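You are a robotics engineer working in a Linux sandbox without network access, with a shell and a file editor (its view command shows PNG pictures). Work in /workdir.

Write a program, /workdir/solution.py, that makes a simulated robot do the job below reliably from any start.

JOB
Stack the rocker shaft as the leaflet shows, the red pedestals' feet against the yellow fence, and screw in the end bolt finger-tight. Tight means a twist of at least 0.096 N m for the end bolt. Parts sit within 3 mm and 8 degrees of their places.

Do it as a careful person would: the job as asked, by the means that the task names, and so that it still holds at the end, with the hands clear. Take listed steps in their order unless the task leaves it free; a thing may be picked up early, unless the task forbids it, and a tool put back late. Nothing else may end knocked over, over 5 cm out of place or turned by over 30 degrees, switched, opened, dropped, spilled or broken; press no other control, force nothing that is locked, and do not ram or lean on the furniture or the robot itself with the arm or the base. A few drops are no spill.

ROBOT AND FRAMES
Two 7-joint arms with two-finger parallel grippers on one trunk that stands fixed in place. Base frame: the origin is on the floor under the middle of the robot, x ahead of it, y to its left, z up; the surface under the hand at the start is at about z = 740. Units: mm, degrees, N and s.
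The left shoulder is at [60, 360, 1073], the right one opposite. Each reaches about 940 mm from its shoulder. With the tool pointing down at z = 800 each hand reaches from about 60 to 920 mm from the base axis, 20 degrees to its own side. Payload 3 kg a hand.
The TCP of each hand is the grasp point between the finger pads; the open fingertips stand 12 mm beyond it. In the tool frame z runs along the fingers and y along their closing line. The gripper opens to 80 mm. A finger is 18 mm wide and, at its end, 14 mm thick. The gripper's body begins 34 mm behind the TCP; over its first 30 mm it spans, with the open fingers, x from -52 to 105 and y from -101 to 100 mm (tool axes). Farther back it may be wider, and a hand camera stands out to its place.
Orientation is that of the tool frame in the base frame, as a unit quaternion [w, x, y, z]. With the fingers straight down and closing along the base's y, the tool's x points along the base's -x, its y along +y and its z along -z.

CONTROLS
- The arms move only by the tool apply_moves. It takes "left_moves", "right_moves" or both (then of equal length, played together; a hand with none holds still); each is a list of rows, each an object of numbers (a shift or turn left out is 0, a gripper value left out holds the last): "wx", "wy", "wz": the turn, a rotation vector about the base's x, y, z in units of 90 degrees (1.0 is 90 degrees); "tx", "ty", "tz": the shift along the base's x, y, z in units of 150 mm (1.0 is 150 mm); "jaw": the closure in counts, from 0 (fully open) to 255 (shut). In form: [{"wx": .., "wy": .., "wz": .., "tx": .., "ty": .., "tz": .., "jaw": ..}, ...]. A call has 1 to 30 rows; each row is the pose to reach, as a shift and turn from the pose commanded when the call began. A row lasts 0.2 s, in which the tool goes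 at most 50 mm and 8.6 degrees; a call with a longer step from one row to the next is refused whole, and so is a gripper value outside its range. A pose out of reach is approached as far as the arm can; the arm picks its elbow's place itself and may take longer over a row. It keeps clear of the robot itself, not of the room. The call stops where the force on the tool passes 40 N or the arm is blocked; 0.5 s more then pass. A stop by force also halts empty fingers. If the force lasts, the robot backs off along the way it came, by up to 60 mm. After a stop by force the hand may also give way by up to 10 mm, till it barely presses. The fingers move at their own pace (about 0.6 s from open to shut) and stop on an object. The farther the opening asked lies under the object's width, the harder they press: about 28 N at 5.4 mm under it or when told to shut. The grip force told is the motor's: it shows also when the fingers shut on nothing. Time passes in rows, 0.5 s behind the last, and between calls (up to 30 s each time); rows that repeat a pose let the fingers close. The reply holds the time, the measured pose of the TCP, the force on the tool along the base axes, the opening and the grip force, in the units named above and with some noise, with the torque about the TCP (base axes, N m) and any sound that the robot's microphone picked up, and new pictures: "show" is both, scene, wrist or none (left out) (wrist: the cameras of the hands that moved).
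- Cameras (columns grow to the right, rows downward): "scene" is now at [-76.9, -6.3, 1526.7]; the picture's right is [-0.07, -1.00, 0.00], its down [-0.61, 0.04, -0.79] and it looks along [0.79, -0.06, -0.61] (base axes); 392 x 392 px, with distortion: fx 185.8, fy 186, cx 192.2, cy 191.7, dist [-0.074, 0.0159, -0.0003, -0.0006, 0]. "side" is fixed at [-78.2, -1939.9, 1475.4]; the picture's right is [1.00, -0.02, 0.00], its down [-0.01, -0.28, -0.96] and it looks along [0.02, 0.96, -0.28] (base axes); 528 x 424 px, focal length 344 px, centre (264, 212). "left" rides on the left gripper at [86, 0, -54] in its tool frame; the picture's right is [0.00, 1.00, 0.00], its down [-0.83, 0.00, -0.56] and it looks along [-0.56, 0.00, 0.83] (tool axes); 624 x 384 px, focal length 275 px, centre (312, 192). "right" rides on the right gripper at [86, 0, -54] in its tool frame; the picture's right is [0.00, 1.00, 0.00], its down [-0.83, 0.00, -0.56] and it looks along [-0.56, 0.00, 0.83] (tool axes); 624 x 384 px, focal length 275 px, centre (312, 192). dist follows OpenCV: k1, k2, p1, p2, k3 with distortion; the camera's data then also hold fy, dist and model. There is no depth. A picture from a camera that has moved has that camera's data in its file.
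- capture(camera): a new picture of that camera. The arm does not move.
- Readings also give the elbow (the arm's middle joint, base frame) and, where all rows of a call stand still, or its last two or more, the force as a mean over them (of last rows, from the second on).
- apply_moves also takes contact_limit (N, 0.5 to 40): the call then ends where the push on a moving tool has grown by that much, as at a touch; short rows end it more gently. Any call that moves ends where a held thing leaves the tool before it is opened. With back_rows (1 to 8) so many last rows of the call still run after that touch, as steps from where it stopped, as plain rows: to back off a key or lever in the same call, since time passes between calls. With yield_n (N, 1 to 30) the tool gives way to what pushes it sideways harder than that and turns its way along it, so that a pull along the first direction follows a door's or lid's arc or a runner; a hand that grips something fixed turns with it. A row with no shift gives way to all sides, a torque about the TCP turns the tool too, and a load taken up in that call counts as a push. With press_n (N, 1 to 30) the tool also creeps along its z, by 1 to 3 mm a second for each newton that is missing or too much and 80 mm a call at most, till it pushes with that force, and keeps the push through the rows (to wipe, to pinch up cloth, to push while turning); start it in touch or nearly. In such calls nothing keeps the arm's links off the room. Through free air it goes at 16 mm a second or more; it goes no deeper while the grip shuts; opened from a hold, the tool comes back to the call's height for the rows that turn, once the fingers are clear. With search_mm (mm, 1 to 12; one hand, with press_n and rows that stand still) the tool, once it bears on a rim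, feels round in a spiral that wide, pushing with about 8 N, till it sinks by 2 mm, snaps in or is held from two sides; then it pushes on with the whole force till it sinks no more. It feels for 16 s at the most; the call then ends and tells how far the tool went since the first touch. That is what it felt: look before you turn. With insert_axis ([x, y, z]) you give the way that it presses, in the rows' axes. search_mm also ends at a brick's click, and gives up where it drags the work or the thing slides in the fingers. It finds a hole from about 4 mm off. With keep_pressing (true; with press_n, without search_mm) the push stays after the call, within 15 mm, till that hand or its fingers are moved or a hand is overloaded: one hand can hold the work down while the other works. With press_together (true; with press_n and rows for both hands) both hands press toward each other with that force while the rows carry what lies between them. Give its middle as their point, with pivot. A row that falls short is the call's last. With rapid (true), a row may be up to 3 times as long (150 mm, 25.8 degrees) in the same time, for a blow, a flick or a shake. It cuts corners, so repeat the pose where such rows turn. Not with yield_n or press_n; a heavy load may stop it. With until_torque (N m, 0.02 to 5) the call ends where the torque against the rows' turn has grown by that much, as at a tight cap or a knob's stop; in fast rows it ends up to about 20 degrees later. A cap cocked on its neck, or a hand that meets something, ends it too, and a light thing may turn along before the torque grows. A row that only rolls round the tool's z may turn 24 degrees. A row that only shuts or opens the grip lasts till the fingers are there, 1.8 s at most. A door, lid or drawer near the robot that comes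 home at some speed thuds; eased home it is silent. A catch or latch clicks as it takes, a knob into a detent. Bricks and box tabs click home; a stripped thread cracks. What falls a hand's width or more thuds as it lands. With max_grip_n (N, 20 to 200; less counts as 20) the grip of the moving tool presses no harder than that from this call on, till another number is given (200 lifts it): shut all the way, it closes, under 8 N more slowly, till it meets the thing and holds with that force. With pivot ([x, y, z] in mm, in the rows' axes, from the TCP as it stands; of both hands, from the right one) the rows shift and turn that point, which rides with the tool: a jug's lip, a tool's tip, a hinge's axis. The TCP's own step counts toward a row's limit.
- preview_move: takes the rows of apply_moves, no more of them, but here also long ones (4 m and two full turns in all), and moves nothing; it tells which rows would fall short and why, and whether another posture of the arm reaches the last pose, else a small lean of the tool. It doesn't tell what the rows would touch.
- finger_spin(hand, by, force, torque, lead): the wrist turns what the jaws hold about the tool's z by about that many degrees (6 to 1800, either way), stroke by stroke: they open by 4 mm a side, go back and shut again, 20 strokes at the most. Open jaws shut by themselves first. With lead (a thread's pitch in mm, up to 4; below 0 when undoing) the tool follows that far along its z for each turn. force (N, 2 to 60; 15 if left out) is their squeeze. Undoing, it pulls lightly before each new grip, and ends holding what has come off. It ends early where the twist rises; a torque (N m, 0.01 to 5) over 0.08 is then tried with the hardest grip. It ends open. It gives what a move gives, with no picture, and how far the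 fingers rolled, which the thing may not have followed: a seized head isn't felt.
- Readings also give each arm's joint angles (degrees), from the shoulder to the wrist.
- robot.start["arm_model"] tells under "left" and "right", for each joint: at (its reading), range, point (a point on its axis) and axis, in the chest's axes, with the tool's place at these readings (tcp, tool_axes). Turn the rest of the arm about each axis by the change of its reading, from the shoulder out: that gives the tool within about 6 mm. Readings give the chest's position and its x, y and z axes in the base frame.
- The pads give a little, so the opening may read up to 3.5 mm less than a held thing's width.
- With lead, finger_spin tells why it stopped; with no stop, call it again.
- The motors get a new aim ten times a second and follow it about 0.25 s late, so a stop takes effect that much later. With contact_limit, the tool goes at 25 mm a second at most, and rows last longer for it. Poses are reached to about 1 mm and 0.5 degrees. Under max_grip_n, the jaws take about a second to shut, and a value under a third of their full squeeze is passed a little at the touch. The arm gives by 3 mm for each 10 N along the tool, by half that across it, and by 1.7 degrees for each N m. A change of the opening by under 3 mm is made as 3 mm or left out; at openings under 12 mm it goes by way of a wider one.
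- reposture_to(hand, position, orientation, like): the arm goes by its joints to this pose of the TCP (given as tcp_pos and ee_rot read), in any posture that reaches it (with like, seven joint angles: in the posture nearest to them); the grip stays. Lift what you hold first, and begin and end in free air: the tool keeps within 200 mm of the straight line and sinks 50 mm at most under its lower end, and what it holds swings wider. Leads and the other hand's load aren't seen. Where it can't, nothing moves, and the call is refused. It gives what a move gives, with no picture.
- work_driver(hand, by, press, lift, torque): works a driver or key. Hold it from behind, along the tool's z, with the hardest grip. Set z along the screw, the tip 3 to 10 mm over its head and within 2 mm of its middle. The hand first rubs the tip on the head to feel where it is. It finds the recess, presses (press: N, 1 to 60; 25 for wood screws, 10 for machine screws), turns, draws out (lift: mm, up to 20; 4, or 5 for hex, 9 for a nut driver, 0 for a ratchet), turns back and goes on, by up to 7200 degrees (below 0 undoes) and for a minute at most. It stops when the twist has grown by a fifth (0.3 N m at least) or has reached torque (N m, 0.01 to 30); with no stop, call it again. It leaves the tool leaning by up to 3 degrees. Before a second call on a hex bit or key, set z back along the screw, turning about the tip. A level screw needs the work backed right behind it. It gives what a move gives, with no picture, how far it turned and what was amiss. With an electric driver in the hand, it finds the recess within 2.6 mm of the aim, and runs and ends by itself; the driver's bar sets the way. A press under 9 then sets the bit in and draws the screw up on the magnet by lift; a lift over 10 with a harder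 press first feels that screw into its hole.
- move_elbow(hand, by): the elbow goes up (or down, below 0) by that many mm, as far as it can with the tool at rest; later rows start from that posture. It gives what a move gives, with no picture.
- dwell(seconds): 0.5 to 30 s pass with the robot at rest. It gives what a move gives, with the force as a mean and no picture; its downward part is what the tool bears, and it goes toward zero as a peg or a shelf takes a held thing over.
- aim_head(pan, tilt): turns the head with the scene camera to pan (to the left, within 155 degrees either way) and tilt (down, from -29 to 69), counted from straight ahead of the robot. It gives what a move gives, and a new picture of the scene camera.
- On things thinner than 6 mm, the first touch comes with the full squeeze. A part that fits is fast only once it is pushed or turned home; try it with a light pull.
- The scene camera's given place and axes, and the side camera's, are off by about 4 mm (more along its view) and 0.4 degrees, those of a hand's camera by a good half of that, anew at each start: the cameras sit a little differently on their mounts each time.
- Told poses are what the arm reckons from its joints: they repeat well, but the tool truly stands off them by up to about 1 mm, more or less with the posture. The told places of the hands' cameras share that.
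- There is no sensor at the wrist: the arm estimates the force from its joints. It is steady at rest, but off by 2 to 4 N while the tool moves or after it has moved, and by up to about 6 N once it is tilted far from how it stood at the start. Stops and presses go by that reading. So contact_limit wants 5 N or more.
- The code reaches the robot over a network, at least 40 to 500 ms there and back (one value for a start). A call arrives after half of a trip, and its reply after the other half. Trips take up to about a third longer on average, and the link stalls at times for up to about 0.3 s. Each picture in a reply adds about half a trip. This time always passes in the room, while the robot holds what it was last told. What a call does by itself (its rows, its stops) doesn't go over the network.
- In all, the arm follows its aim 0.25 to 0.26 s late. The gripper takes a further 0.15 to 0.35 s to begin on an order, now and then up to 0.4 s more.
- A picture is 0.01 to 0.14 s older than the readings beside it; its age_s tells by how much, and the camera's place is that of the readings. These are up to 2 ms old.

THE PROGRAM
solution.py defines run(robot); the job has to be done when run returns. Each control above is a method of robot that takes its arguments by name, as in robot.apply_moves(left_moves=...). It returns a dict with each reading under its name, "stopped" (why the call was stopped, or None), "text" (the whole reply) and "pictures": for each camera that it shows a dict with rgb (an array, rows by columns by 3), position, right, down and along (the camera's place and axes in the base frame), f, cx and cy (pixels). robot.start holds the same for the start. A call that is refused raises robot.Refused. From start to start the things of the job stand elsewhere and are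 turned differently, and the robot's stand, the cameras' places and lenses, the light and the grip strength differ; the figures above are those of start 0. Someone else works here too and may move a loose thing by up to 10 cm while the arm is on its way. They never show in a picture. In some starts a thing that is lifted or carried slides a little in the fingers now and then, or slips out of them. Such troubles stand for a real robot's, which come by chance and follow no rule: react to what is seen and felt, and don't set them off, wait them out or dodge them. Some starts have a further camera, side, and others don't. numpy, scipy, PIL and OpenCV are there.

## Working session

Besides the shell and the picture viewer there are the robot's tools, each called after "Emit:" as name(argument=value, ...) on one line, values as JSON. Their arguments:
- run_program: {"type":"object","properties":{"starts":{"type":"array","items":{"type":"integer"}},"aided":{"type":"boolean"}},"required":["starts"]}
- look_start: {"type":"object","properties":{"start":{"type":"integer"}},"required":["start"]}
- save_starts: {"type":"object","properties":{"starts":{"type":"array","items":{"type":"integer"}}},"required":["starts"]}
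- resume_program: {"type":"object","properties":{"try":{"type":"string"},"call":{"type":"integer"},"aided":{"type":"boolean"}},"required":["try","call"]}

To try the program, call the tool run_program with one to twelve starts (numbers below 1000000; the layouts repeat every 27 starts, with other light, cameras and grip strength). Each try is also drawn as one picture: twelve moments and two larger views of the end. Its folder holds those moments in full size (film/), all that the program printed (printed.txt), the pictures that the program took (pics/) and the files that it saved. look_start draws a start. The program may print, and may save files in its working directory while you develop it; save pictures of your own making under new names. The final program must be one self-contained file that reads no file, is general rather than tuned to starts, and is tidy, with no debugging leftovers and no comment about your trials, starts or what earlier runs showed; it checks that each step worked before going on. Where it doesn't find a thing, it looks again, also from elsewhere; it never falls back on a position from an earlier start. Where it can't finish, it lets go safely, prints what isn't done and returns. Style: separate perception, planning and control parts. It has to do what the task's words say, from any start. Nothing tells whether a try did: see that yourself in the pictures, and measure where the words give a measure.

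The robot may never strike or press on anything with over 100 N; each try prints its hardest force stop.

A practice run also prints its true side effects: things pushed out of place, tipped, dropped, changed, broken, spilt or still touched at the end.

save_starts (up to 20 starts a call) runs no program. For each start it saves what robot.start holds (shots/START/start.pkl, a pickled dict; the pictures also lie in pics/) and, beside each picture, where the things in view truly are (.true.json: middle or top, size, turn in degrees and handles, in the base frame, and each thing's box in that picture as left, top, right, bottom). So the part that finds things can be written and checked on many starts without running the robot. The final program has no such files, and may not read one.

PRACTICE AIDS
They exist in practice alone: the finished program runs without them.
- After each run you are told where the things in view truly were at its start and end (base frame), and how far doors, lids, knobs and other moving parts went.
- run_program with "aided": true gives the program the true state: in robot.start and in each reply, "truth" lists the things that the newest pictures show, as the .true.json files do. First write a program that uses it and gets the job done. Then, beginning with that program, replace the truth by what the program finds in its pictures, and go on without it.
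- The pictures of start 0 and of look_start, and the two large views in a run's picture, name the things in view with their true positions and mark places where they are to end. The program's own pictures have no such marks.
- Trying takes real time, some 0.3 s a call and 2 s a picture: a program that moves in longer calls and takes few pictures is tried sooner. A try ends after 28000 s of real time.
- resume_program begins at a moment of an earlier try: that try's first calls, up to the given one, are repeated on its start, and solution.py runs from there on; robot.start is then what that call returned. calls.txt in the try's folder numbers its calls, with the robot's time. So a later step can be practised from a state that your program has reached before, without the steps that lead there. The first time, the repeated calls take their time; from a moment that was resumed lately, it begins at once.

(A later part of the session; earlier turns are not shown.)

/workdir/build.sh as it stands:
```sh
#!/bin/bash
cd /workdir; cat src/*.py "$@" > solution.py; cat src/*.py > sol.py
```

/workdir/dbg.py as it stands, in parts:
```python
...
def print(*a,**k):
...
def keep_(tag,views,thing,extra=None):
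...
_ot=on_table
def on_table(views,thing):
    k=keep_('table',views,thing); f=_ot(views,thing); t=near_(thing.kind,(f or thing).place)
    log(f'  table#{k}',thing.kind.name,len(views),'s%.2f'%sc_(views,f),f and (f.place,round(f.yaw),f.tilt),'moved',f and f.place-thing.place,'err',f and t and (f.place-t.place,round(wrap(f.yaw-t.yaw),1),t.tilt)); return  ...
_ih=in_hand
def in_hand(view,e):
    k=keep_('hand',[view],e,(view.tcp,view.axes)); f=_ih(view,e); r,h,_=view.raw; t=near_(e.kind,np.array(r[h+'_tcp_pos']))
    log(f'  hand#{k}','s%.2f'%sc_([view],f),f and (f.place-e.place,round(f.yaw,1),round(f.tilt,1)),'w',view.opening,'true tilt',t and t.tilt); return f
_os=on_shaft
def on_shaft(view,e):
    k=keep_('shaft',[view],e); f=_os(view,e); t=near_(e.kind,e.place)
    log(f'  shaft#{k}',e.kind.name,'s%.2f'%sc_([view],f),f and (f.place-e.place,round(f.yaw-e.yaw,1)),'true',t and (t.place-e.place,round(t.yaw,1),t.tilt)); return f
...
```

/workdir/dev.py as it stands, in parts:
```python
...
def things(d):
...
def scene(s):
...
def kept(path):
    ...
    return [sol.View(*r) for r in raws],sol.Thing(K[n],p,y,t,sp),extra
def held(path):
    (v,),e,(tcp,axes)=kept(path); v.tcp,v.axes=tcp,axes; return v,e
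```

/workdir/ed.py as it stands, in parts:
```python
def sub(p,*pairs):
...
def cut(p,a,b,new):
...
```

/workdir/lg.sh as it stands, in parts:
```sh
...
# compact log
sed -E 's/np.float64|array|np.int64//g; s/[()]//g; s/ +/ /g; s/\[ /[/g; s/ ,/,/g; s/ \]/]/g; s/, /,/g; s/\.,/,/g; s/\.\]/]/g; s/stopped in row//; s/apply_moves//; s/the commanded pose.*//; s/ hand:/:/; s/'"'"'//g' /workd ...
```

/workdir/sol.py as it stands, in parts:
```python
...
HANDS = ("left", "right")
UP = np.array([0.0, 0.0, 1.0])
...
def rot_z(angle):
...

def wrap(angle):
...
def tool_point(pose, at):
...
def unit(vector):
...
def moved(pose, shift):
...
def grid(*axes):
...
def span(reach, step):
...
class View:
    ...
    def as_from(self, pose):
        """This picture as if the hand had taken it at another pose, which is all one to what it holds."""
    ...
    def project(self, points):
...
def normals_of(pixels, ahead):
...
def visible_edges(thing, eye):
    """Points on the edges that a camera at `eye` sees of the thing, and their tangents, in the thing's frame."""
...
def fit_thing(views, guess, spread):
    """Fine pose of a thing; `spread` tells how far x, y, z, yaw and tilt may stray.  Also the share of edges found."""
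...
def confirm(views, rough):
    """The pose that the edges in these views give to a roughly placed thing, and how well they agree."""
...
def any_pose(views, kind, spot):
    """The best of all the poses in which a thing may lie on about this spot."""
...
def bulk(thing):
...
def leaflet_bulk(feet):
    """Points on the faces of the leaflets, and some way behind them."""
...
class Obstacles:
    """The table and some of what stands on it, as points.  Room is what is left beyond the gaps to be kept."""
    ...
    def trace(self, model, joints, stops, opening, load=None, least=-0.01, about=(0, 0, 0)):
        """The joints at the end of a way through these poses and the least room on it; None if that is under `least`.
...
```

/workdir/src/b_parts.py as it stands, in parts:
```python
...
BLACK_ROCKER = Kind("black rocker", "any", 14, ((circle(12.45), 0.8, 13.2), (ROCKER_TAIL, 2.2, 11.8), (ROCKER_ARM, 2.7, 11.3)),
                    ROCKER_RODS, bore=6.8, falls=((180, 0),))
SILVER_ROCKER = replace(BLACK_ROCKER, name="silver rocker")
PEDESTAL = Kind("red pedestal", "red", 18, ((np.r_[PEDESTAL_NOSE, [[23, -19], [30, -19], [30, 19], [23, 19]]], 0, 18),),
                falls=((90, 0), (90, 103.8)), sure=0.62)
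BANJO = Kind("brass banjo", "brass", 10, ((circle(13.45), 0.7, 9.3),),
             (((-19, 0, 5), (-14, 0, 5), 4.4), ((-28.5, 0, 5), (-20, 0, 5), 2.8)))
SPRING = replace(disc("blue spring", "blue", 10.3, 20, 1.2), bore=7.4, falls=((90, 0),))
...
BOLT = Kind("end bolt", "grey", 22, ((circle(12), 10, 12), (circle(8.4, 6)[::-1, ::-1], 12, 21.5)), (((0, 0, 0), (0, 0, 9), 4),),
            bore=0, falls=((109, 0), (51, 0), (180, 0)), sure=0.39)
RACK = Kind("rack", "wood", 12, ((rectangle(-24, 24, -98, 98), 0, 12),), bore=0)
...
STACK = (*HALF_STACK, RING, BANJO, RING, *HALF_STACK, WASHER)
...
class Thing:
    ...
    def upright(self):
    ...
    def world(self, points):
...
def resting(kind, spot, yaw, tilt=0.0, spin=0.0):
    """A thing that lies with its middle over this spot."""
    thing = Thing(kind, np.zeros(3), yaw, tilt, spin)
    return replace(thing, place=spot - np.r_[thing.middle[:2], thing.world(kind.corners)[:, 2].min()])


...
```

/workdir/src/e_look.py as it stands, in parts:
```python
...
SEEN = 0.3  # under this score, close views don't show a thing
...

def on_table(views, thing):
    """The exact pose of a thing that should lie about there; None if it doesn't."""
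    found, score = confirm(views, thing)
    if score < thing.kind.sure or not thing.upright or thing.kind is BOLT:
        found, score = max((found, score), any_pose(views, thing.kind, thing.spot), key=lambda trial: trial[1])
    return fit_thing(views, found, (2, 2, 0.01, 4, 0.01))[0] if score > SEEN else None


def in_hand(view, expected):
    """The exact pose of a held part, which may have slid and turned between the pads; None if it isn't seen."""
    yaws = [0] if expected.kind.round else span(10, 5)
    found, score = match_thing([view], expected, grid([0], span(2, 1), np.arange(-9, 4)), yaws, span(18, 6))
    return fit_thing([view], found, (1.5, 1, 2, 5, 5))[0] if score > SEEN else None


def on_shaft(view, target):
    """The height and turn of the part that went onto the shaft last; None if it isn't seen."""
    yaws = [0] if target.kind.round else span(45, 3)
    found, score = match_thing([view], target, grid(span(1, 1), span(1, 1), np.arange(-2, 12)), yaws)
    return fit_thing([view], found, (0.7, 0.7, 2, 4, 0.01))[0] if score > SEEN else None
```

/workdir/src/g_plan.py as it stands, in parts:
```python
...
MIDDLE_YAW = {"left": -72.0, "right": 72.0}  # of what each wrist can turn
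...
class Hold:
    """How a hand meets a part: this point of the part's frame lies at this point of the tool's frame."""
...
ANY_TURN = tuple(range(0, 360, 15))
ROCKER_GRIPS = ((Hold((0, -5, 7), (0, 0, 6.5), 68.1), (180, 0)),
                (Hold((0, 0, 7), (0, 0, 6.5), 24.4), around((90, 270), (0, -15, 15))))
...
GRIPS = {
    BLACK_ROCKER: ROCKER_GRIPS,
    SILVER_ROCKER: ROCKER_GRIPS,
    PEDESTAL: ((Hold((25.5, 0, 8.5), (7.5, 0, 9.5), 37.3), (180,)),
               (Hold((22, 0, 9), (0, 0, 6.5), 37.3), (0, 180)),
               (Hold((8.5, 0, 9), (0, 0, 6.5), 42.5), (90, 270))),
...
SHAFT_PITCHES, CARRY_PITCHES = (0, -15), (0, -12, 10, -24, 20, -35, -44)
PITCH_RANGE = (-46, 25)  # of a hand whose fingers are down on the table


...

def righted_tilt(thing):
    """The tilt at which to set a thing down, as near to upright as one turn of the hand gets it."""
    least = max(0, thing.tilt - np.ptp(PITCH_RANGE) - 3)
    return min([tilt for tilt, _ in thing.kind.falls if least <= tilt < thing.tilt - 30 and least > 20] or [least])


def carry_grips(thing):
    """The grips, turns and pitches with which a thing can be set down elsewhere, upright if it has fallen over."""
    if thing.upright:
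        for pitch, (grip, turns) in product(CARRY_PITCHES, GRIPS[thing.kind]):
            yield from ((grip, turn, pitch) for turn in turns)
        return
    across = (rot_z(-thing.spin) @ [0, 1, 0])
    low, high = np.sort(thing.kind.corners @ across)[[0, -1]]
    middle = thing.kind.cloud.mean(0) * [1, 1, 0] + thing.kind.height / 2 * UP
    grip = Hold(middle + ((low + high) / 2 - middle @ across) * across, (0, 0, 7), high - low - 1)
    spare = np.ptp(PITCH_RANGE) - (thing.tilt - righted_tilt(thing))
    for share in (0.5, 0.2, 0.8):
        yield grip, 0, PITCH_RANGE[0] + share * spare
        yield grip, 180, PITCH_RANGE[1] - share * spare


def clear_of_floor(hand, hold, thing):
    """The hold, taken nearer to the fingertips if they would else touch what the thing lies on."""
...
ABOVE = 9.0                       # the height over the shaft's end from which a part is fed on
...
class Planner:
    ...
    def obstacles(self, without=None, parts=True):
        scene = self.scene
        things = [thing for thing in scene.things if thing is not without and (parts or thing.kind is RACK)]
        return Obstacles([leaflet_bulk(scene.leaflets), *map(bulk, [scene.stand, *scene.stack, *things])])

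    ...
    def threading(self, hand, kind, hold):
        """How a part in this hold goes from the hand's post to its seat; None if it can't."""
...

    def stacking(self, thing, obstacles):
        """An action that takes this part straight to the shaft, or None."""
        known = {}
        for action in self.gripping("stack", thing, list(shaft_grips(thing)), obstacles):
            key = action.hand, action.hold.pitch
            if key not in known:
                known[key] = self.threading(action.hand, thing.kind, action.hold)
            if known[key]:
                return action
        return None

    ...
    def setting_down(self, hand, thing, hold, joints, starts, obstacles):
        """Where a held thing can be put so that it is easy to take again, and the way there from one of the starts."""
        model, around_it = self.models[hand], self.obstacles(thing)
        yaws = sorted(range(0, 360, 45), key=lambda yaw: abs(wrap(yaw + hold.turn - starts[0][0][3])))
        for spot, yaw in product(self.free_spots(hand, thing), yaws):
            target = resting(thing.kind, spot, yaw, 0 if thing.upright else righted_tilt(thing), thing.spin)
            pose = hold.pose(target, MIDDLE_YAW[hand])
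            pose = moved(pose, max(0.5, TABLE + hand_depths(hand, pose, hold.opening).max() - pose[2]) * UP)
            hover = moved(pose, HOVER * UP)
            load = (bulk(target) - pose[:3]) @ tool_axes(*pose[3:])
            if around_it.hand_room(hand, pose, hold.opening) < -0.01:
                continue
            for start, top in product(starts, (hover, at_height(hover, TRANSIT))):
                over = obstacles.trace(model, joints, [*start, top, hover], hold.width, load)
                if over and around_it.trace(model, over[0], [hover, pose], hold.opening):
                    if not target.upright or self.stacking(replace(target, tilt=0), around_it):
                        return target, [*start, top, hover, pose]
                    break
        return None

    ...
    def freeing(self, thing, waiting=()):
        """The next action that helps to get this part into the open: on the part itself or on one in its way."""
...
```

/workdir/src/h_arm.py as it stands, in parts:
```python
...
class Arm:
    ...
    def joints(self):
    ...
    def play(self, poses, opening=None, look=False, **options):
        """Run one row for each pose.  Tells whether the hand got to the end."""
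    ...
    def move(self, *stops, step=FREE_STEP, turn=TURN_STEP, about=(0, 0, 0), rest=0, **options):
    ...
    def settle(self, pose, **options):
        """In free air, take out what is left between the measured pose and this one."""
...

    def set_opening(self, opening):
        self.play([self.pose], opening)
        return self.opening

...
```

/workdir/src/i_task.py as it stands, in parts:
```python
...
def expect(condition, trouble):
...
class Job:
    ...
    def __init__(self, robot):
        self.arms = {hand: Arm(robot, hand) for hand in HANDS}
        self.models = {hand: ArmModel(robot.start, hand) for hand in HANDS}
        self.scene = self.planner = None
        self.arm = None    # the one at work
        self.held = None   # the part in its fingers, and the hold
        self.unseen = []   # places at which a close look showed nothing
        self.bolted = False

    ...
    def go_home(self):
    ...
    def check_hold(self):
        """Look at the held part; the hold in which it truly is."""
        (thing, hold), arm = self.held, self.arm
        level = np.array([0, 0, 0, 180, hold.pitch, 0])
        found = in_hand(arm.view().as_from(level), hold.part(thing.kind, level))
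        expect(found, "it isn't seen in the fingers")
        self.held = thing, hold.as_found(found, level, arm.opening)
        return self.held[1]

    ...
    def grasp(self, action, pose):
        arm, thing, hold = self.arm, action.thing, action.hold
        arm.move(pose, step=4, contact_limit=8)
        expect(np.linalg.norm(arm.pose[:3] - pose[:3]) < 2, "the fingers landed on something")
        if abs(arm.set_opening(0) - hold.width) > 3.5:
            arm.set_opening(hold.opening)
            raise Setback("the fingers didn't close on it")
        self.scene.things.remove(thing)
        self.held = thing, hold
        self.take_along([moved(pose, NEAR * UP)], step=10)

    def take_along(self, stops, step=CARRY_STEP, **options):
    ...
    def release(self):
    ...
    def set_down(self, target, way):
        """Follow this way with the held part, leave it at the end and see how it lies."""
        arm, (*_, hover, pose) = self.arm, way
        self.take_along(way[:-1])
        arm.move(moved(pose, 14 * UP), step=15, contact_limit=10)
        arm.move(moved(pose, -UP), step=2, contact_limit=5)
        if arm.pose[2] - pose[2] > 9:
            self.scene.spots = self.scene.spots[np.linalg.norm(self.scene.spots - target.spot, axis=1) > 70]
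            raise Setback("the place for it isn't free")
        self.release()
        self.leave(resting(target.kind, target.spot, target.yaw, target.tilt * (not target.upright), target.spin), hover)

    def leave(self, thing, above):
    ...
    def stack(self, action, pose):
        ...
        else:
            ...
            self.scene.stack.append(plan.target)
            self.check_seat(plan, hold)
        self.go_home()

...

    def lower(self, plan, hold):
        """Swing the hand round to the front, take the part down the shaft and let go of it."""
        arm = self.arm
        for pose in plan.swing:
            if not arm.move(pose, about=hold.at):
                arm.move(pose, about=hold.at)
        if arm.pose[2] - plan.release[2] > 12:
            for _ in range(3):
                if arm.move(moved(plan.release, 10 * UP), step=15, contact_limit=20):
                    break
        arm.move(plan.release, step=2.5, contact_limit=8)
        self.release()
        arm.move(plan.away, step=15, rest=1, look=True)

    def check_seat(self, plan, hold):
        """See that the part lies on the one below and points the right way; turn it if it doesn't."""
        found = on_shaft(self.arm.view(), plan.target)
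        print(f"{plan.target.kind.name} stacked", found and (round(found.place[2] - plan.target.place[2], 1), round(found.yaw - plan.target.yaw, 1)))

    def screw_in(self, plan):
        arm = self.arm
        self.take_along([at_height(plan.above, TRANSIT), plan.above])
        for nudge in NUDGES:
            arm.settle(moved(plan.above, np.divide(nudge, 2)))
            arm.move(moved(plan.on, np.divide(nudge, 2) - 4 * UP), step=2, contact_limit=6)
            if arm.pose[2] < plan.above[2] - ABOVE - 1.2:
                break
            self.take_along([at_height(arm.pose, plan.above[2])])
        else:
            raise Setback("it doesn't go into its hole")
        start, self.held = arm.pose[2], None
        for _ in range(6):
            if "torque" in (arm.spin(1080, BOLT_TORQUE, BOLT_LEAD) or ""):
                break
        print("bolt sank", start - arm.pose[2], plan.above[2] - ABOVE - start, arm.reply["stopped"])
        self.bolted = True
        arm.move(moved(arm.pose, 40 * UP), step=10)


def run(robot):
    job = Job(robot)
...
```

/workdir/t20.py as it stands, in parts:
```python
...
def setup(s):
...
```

View /workdir/v/a.png

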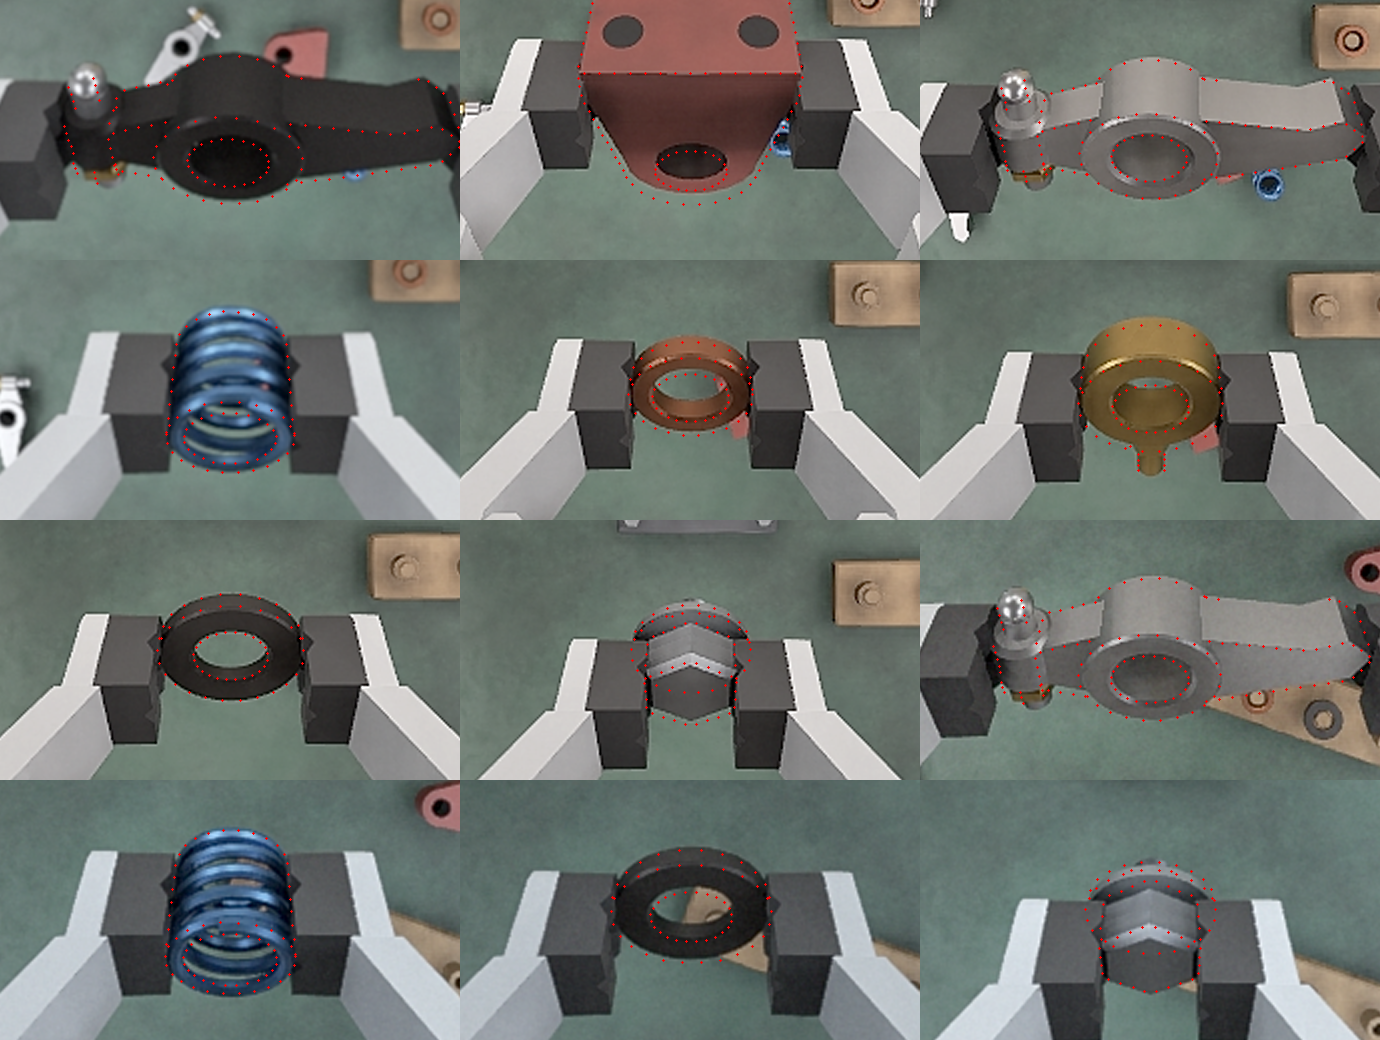

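```bash
cd /workdir
python - <<'EOF'
from ed import *
sub('b_parts.py',("falls=((180, 0),))","falls=((180, 180), (90, 180), (90, 0)))"),
('''    thing = Thing(kind, np.zeros(3), yaw, tilt, spin)
''','''    thing = Thing(kind, np.zeros(3), yaw, tilt, spin) if tilt else Thing(kind, np.zeros(3), wrap(yaw + spin))
'''))
cut('e_look.py','def on_table','def on_shaft','''def on_table(views, thing):
    """The exact pose of a thing that should lie about there; None if it doesn't."""
    kind = thing.kind
    trials = [confirm(views, thing)]
    if trials[0][1] < kind.sure + 0.1 or not thing.upright or kind is BOLT:
        trials.append(any_pose(views, kind, thing.spot))
    elif kind.slabs is BLACK_ROCKER.slabs:  # upside down it looks much the same
        trials.append(confirm(views, resting(kind, trials[0][0].spot, trials[0][0].yaw + 180, *kind.falls[0])))
    found, score = max(trials, key=lambda trial: trial[1])
    if kind is BOLT and found.upright:
        found.yaw = thing.yaw + wrap(6 * (found.yaw - thing.yaw)) / 6
    return replace(fit_thing(views, found, (2, 2, 0.01, 4, 0.01))[0], tilt=found.tilt) if score > SEEN else None


def in_hand(gripped, view, expected):
    """The pose of a held part, by how its edges have moved since the picture of the grip; None if they aren't found."""
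    points, tangents = visible_edges(expected, gripped.eye)
    normals = normals_of(*(gripped.project(expected.world(p)) for p in (points, points + 0.1 * tangents)))
    band, doubled = span(4, 1)[:, None, None] * normals, (normals[:, 0] ** 2 - normals[:, 1] ** 2, 2 * normals.prod(1))
    centre = expected.middle

    def posed(change):
        thing = replace(expected, yaw=expected.yaw + change[3], tilt=expected.tilt + change[4])
        return replace(thing, place=thing.place + centre - thing.middle + change[:3])

    def profiles(picture, change):
        pixels = (picture.project(posed(change).world(points)) + band).astype(np.float32)
        strength = sum(cv2.remap(image.astype(np.float32), pixels, None, cv2.INTER_LINEAR) * share
                       for image, share in zip(picture.grain, doubled))
        return unit((strength - strength.mean(0)).ravel())

    def cost(change):
        return 0.02 * np.log1p(np.sum((change / [1, 0.7, 2, 4, 5]) ** 2)) - before @ profiles(view, change)

    before = profiles(gripped, np.zeros(5))
    rough = min(grid([-2, 0, 2], [0], np.arange(-8, 3), span(6, 6), span(20, 4)), key=cost)
    simplex = rough + np.r_[np.zeros((1, 5)), np.diag([0.6, 0.4, 0.6, 2, 2])]
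    best = minimize(cost, rough, method="Nelder-Mead", options=dict(initial_simplex=simplex, xatol=0.05, fatol=0.001))
    return posed(best.x) if -best.fun > SEEN else None


''')
sub('g_plan.py',("Hold((0, -5, 7), (0, 0, 6.5), 68.1)","Hold((4, -5, 7), (0, 0, 6.5), 68.1)"),
('''PITCH_RANGE = (-46, 25)  # of a hand whose fingers are down on the table
''','''PITCH_RANGE = (-43, 26)  # of a hand whose fingers are down on the table
MOST_TURN = 77           # of a part that is picked up there, and let go of a little higher
# How a part on the shaft is turned straight: two fingertips push a rocker square, or pinch the banjo's nipple.
ROCKER_SQUARING = Hold((-10.4, -2.5, 7), (0, 0, 10), 34, 193.5, -82, opening=34)
SQUARING = {BLACK_ROCKER: ROCKER_SQUARING, SILVER_ROCKER: ROCKER_SQUARING, BANJO: Hold((-15.5, 0, 7), (0, 0, 12), 0, 180, -82, opening=60)}
'''),
("        things = [thing for thing in scene.things if thing is not without and (parts or thing.kind is RACK)]\n        return Obstacles([leaflet_bulk(scene.leaflets), *map(bulk, [scene.stand, *scene.stack, *things])])",
 "        things = [scene.stand, *scene.stack, *(thing for thing in scene.things if parts or thing.kind is RACK)]\n        return Obstacles([leaflet_bulk(scene.leaflets), *(bulk(thing) for thing in things if thing is not without)])"),
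("target = resting(thing.kind, spot, yaw, 0 if thing.upright else righted_tilt(thing), thing.spin)\n            pose = hold.pose(target, MIDDLE_YAW[hand])",
 "target, let_go = (resting(thing.kind, spot, yaw, tilt, thing.spin) for tilt in righting(thing))\n            pose = hold.pose(let_go, MIDDLE_YAW[hand])"),
("load = (bulk(target) - pose[:3])","load = (bulk(let_go) - pose[:3])"),
("self.stacking(replace(target, tilt=0), around_it)","self.stacking(target, around_it)"),
('''    def stacking(self''','''    def squaring(self, hand, thing):
        """The poses from which, and at which, the fingertips turn a stacked part straight; None if they can't."""
        hold, obstacles, post = SQUARING[thing.kind], self.obstacles(thing), self.post(hand)
        thing = replace(thing, place=np.r_[self.scene.shaft_ends[hand][:2], thing.place[2]])
        for rise in range(0, 12, 2):
            pose = moved(hold.pose(thing, post[3]), rise * UP)
            ready = moved(pose, rot_z(pose[3]) @ [45, 0, 0])
            if obstacles.trace(self.models[hand], self.joints[hand], [post, ready, pose], hold.opening):
                return ready, pose
        return None

    def stacking(self'''))
cut('g_plan.py','def righted_tilt','def carry_grips','''def righting(thing):
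    """The next tilt toward upright at which a thing comes to rest, and the nearest to it that one turn of the hand gives."""
    rest = max([0, *(tilt for tilt, spin in thing.kind.falls if spin == thing.spin and tilt < thing.tilt - 30)])
    return rest, max(rest, thing.tilt - MOST_TURN + 10 * (rest == 0))


''')
sub('g_plan.py',('''(0, 0, 7), high - low - 1)
    spare = np.ptp(PITCH_RANGE) - (thing.tilt - righted_tilt(thing))
    for share in (0.5, 0.2, 0.8):
''','''(0, 0, 6), high - low - 1)
    spare = max(0, np.ptp(PITCH_RANGE) - (thing.tilt - righting(thing)[1]))
    for share in (0.5, 0.1, 0.9) if spare else (0,):
'''))
sub('i_task.py',
("        self.unseen = []","        self.gripped = None  # the picture of that part as it was gripped\n        self.unseen = []"),
("found = in_hand(arm.view().as_from(level), hold.part","found = in_hand(self.gripped.as_from(level), arm.view().as_from(level), hold.part"),
('''        if abs(arm.set_opening(0) - hold.width) > 3.5:''','''        if abs(arm.set_opening(0, look=action.purpose == "stack") - hold.width) > 3.5:'''),
('''        self.held = thing, hold
        self.take_along([moved''','''        self.held, self.gripped = (thing, hold), action.purpose == "stack" and arm.view()
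        self.take_along([moved'''),
("self.leave(resting(target.kind, target.spot, target.yaw, target.tilt * (not target.upright), target.spin), hover)","self.leave(target, hover)"),
("            self.check_seat(plan, hold)\n","            self.check_stack()\n"),
("plan.above[2] - ABOVE - 1.2:","plan.above[2] - ABOVE - 0.3:"))
cut('i_task.py','    def lower(self','    def screw_in','''    def lower(self, plan, hold):
        """Swing the hand round to the front, take the part down the shaft and let go of it."""
        arm = self.arm
        stages = [(pose, dict(about=hold.at)) for pose in plan.swing]
        if plan.on[2] - plan.release[2] > 12:
            stages.append((moved(plan.release, 10 * UP), dict(step=15, contact_limit=20)))
        for pose, options in stages:
            for retry in range(3):
                if arm.move(pose, **options):
                    break
                if self.held and (retry or abs(arm.opening - hold.width) > 2):
                    self.release()  # it has come loose, or it jams: the shaft guides it down
        arm.move(plan.release, step=2.5, contact_limit=8)
        if self.held:
            self.release()
        arm.move(plan.away, step=15, rest=1, look=True)

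    def check_stack(self):
        """See that the last few parts point the right way, and turn those that don't."""
        for _ in range(5):
            view = self.arm.view()
            found = {thing: on_shaft(view, thing) for thing in self.scene.stack[-3:] if thing.kind in SQUARING}
            askew = [thing for thing, pose in found.items() if pose and abs(pose.yaw - thing.yaw) > 3.5]
            if not askew:
                return
            self.square(askew[-1])

    def square(self, thing):
        arm, hold = self.arm, SQUARING[thing.kind]
        self.go_home()
        plan = self.planner.squaring(arm.hand, thing)
        if plan:
            ready, pose = plan
            expect(arm.move(ready, opening=hold.opening), "the hand was stopped before the stack")
            arm.settle(ready)
            arm.move(pose, step=3, contact_limit=7)
            if hold.width < hold.opening:
                arm.set_opening(hold.width)
                arm.set_opening(hold.opening)
            arm.move(ready, step=15, rest=1, look=True)

''')
sub('h_arm.py',('''    def set_opening(self, opening):
        self.play([self.pose], opening)''','''    def set_opening(self, opening, look=False):
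        self.play([self.pose], opening, look)'''))
s=open('/workdir/dbg.py').read()
s=s.replace("def in_hand(view,e):\n    k=keep_('hand',[view],e,(view.tcp,view.axes)); f=_ih(view,e)","def in_hand(g,view,e):\n    k=keep_('hand',[g,view],e,(view.tcp,view.axes)); f=_ih(g,view,e)")
s=s.replace("f and (f.place-e.place,round(f.yaw,1),round(f.tilt,1)),'w'","e.kind.name,f and (f.middle-e.middle,round(f.yaw,1),round(f.tilt,1)),'w'")
open('/workdir/dbg.py','w').write(s)
s=open('/workdir/dev.py').read()
s=s[:s.index('def held(path)')]+'''def held(path):
    V,e,(tcp,axes)=kept(path)
    for v in V: v.tcp,v.axes=tcp,axes
    return (*V,e)
'''
open('/workdir/dev.py','w').write(s)
EOF
./build.sh dbg.py; cat > t26.py <<'EOF'
from t20 import *
for s in (4,1):
  P=setup(s); sc=P.scene; o=''
  for kind in STACK:
    t=Thing(kind,np.r_[sc.stand.place[:2],sc.seat],sc.stand.yaw)
    if kind in SQUARING:
        hold=clear_of_floor('right',GRIPS[kind][0][0],Thing(kind,np.array([500,0,740.])))
        th=P.threading('right',kind,hold); o+=f'\n{sc.seat} fall {tool_point(th.release,hold.at)[2]-th.target.world(hold.point)[2]:.0f} '
    sc.stack.append(t)
    for u in sc.stack[-3:]:
        if u.kind in SQUARING:
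            for h in HANDS:
                q=P.squaring(h,u); o+=f' {h[0]}{u.place[2]:.0f}:'+(f'{tool_point(q[1],SQUARING[u.kind].at)[2]-u.place[2]-7:.0f}' if q else 'NONE')
  print(o)
P=setup(0); sc=P.scene
for kind,fall in ((BLACK_ROCKER,(180,180)),(BLACK_ROCKER,(90,180)),(BLACK_ROCKER,(90,0)),(SPRING,(90,0)),(PEDESTAL,(90,0)),(PEDESTAL,(90,103.8)),(BOLT,(109,0)),(BOLT,(51,0)),(BOLT,(180,0))):
    t=resting(kind,np.array([520,300,740.]),30,*fall); sc.things.append(t); t0=time.time(); a=P.freeing(t); sc.things.remove(t)
    print(kind.name,fall,righting(t),a and (a.purpose,a.hand,a.pose.round(),a.onward[-1].round(),np.round(a.hold.at,1),round(a.hold.width,1)),'%.0f'%(time.time()-t0))
EOF
OMP_NUM_THREADS=1 python t26.py | sed 's/array//g; s/np.float64//g'
```

```text
774.0 fall 17  l774:NONE r774:NONE l774:NONE r774:NONE
806.0 fall 0  l774:NONE r774:NONE l806:0 r806:0 l806:0 r806:0
840.0 fall 0  l806:0 r806:0 l840:0 r840:0 l840:0 r840:0
872.0 fall 0  l840:0 r840:0 l872:0 r872:0 l872:0 r872:0
891.0 fall 0  l872:0 r872:0 l891:0 r891:0 l891:0 r891:0
906.0 fall 0  l891:0 r891:0 l906:0 r906:0 l906:0 r906:0
938.0 fall 0  l906:0 r906:0 l938:0 r938:0 l938:0 r938:0
972.0 fall 8  l938:0 r938:0 l972:0 r972:0 l972:0 r972:0
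1004.0 fall 0  l972:0 r972:0 l1004:0 r1004:0 l1004:0 r1004:0

774.0 fall 10  l774:NONE r774:NONE l774:NONE r774:NONE
806.0 fall 0  l774:NONE r774:NONE l806:0 r806:0 l806:0 r806:0
840.0 fall 0  l806:0 r806:0 l840:0 r840:0 l840:0 r840:0
872.0 fall 0  l840:0 r840:0 l872:0 r872:0 l872:0 r872:0
891.0 fall 0  l872:0 r872:0 l891:0 r891:0 l891:0 r891:0
906.0 fall 0  l891:0 r891:0 l906:0 r906:0 l906:0 r906:0
938.0 fall 0  l906:0 r906:0 l938:0 r938:0 l938:0 r938:0
972.0 fall 8  l938:0 r938:0 l972:0 r972:0 l972:0 r972:0
1004.0 fall 0  l972:0 r972:0 l1004:0 r1004:0 l1004:0 r1004:0
black rocker (180, 180) (90, 103) ('carry', 'left', ([ 520.,  306.,  756., -150.,   26.,    0.]), ([ 486.,  163.,  761., -135.,  -51.,    0.]), ([1.6, 0. , 9.2]), (66.7)) 0
black rocker (90, 180) (0, 23) ('carry', 'left', ([ 520.,  306.,  762., -150.,   24.,    0.]), ([ 488.,  166.,  756., -135.,  -43.,    0.]), ([0., 0., 6.]), (66.7)) 1
black rocker (90, 0) (0, 23) ('carry', 'left', ([ 525.,  297.,  759., -150.,   24.,    0.]), ([ 496.,  159.,  756., -135.,  -43.,    0.]), ([0., 0., 6.]), (66.7)) 1
blue spring (90, 0) (0, 23) ('carry', 'left', ([ 522.,  301.,  756., -150.,   24.,    0.]), ([ 492.,  162.,  757., -135.,  -43.,    0.]), ([0. , 0. , 6.1]), (19.8)) 1
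red pedestal (90, 0) (0, 23) ('carry', 'left', ([ 522.,  301.,  766., -150.,   24.,    0.]), ([ 499.,  169.,  761., -135.,  -43.,    0.]), ([0., 0., 6.]), (37.0)) 1
red pedestal (90, 103.8) (0, 23) ('carry', 'left', ([ 517.,  310.,  761., -150.,   24.,    0.]), ([ 483.,  168.,  759., -135.,  -43.,    0.]), ([0., 0., 6.]), (45.7)) 1
end bolt (109, 0) (51, 51) ('carry', 'left', ([ 521.,  301.,  757., -150.,   16.,    0.]), ([ 492.,  162.,  756., -135.,  -42.,    0.]), ([0., 0., 6.]), (23.2)) 0
end bolt (51, 0) (0, 0) ('carry', 'left', ([ 521.,  301.,  756., -150.,   10.,    0.]), ([ 492.,  162.,  756., -135.,  -41.,    0.]), ([0., 0., 6.]), (23.2)) 0
end bolt (180, 0) (109, 109) ('carry', 'left', ([ 522.,  301.,  756., -150.,   26.,    0.]), ([ 492.,  162.,  756., -135.,  -45.,    0.]), ([0., 0., 6.]), (23.2)) 0
```

```bash
cd /workdir; ls; wc -l src/*.py dbg.py
```

```text
ba.py
build.sh
c1.py
c1x.py
dbg.py
dev.py
e1.py
e10.py
e11.py
e12.py
e13.py
e2.py
e3.py
e4.py
e5.py
e6.py
e7.py
e8.py
e9.py
ed.py
fingfit.py
kin.py
lg.sh
mk.sh
pics
runs
shots
sol.py
solution.py
src
start0
t1.py
t10.py
t11.py
t12.py
t13.py
t14.py
t15.py
t16.py
t17.py
t18.py
t19.py
t2.py
t20.py
t21.py
t22.py
t23.py
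t24.py
t25.py
t26.py
t3.py
t4.py
t5.py
t6.py
t7.py
t8.py
t9.py
util.py
v
x1.py
x2.py
xh.py
xlib.py
ylib.py
   119 src/a_base.py
   142 src/b_parts.py
   212 src/c_view.py
    78 src/d_fit.py
   260 src/e_find.py
    61 src/e_look.py
   140 src/f_reach.py
   454 src/g_plan.py
    94 src/h_arm.py
   396 src/i_task.py
    71 dbg.py
  2027 total
```

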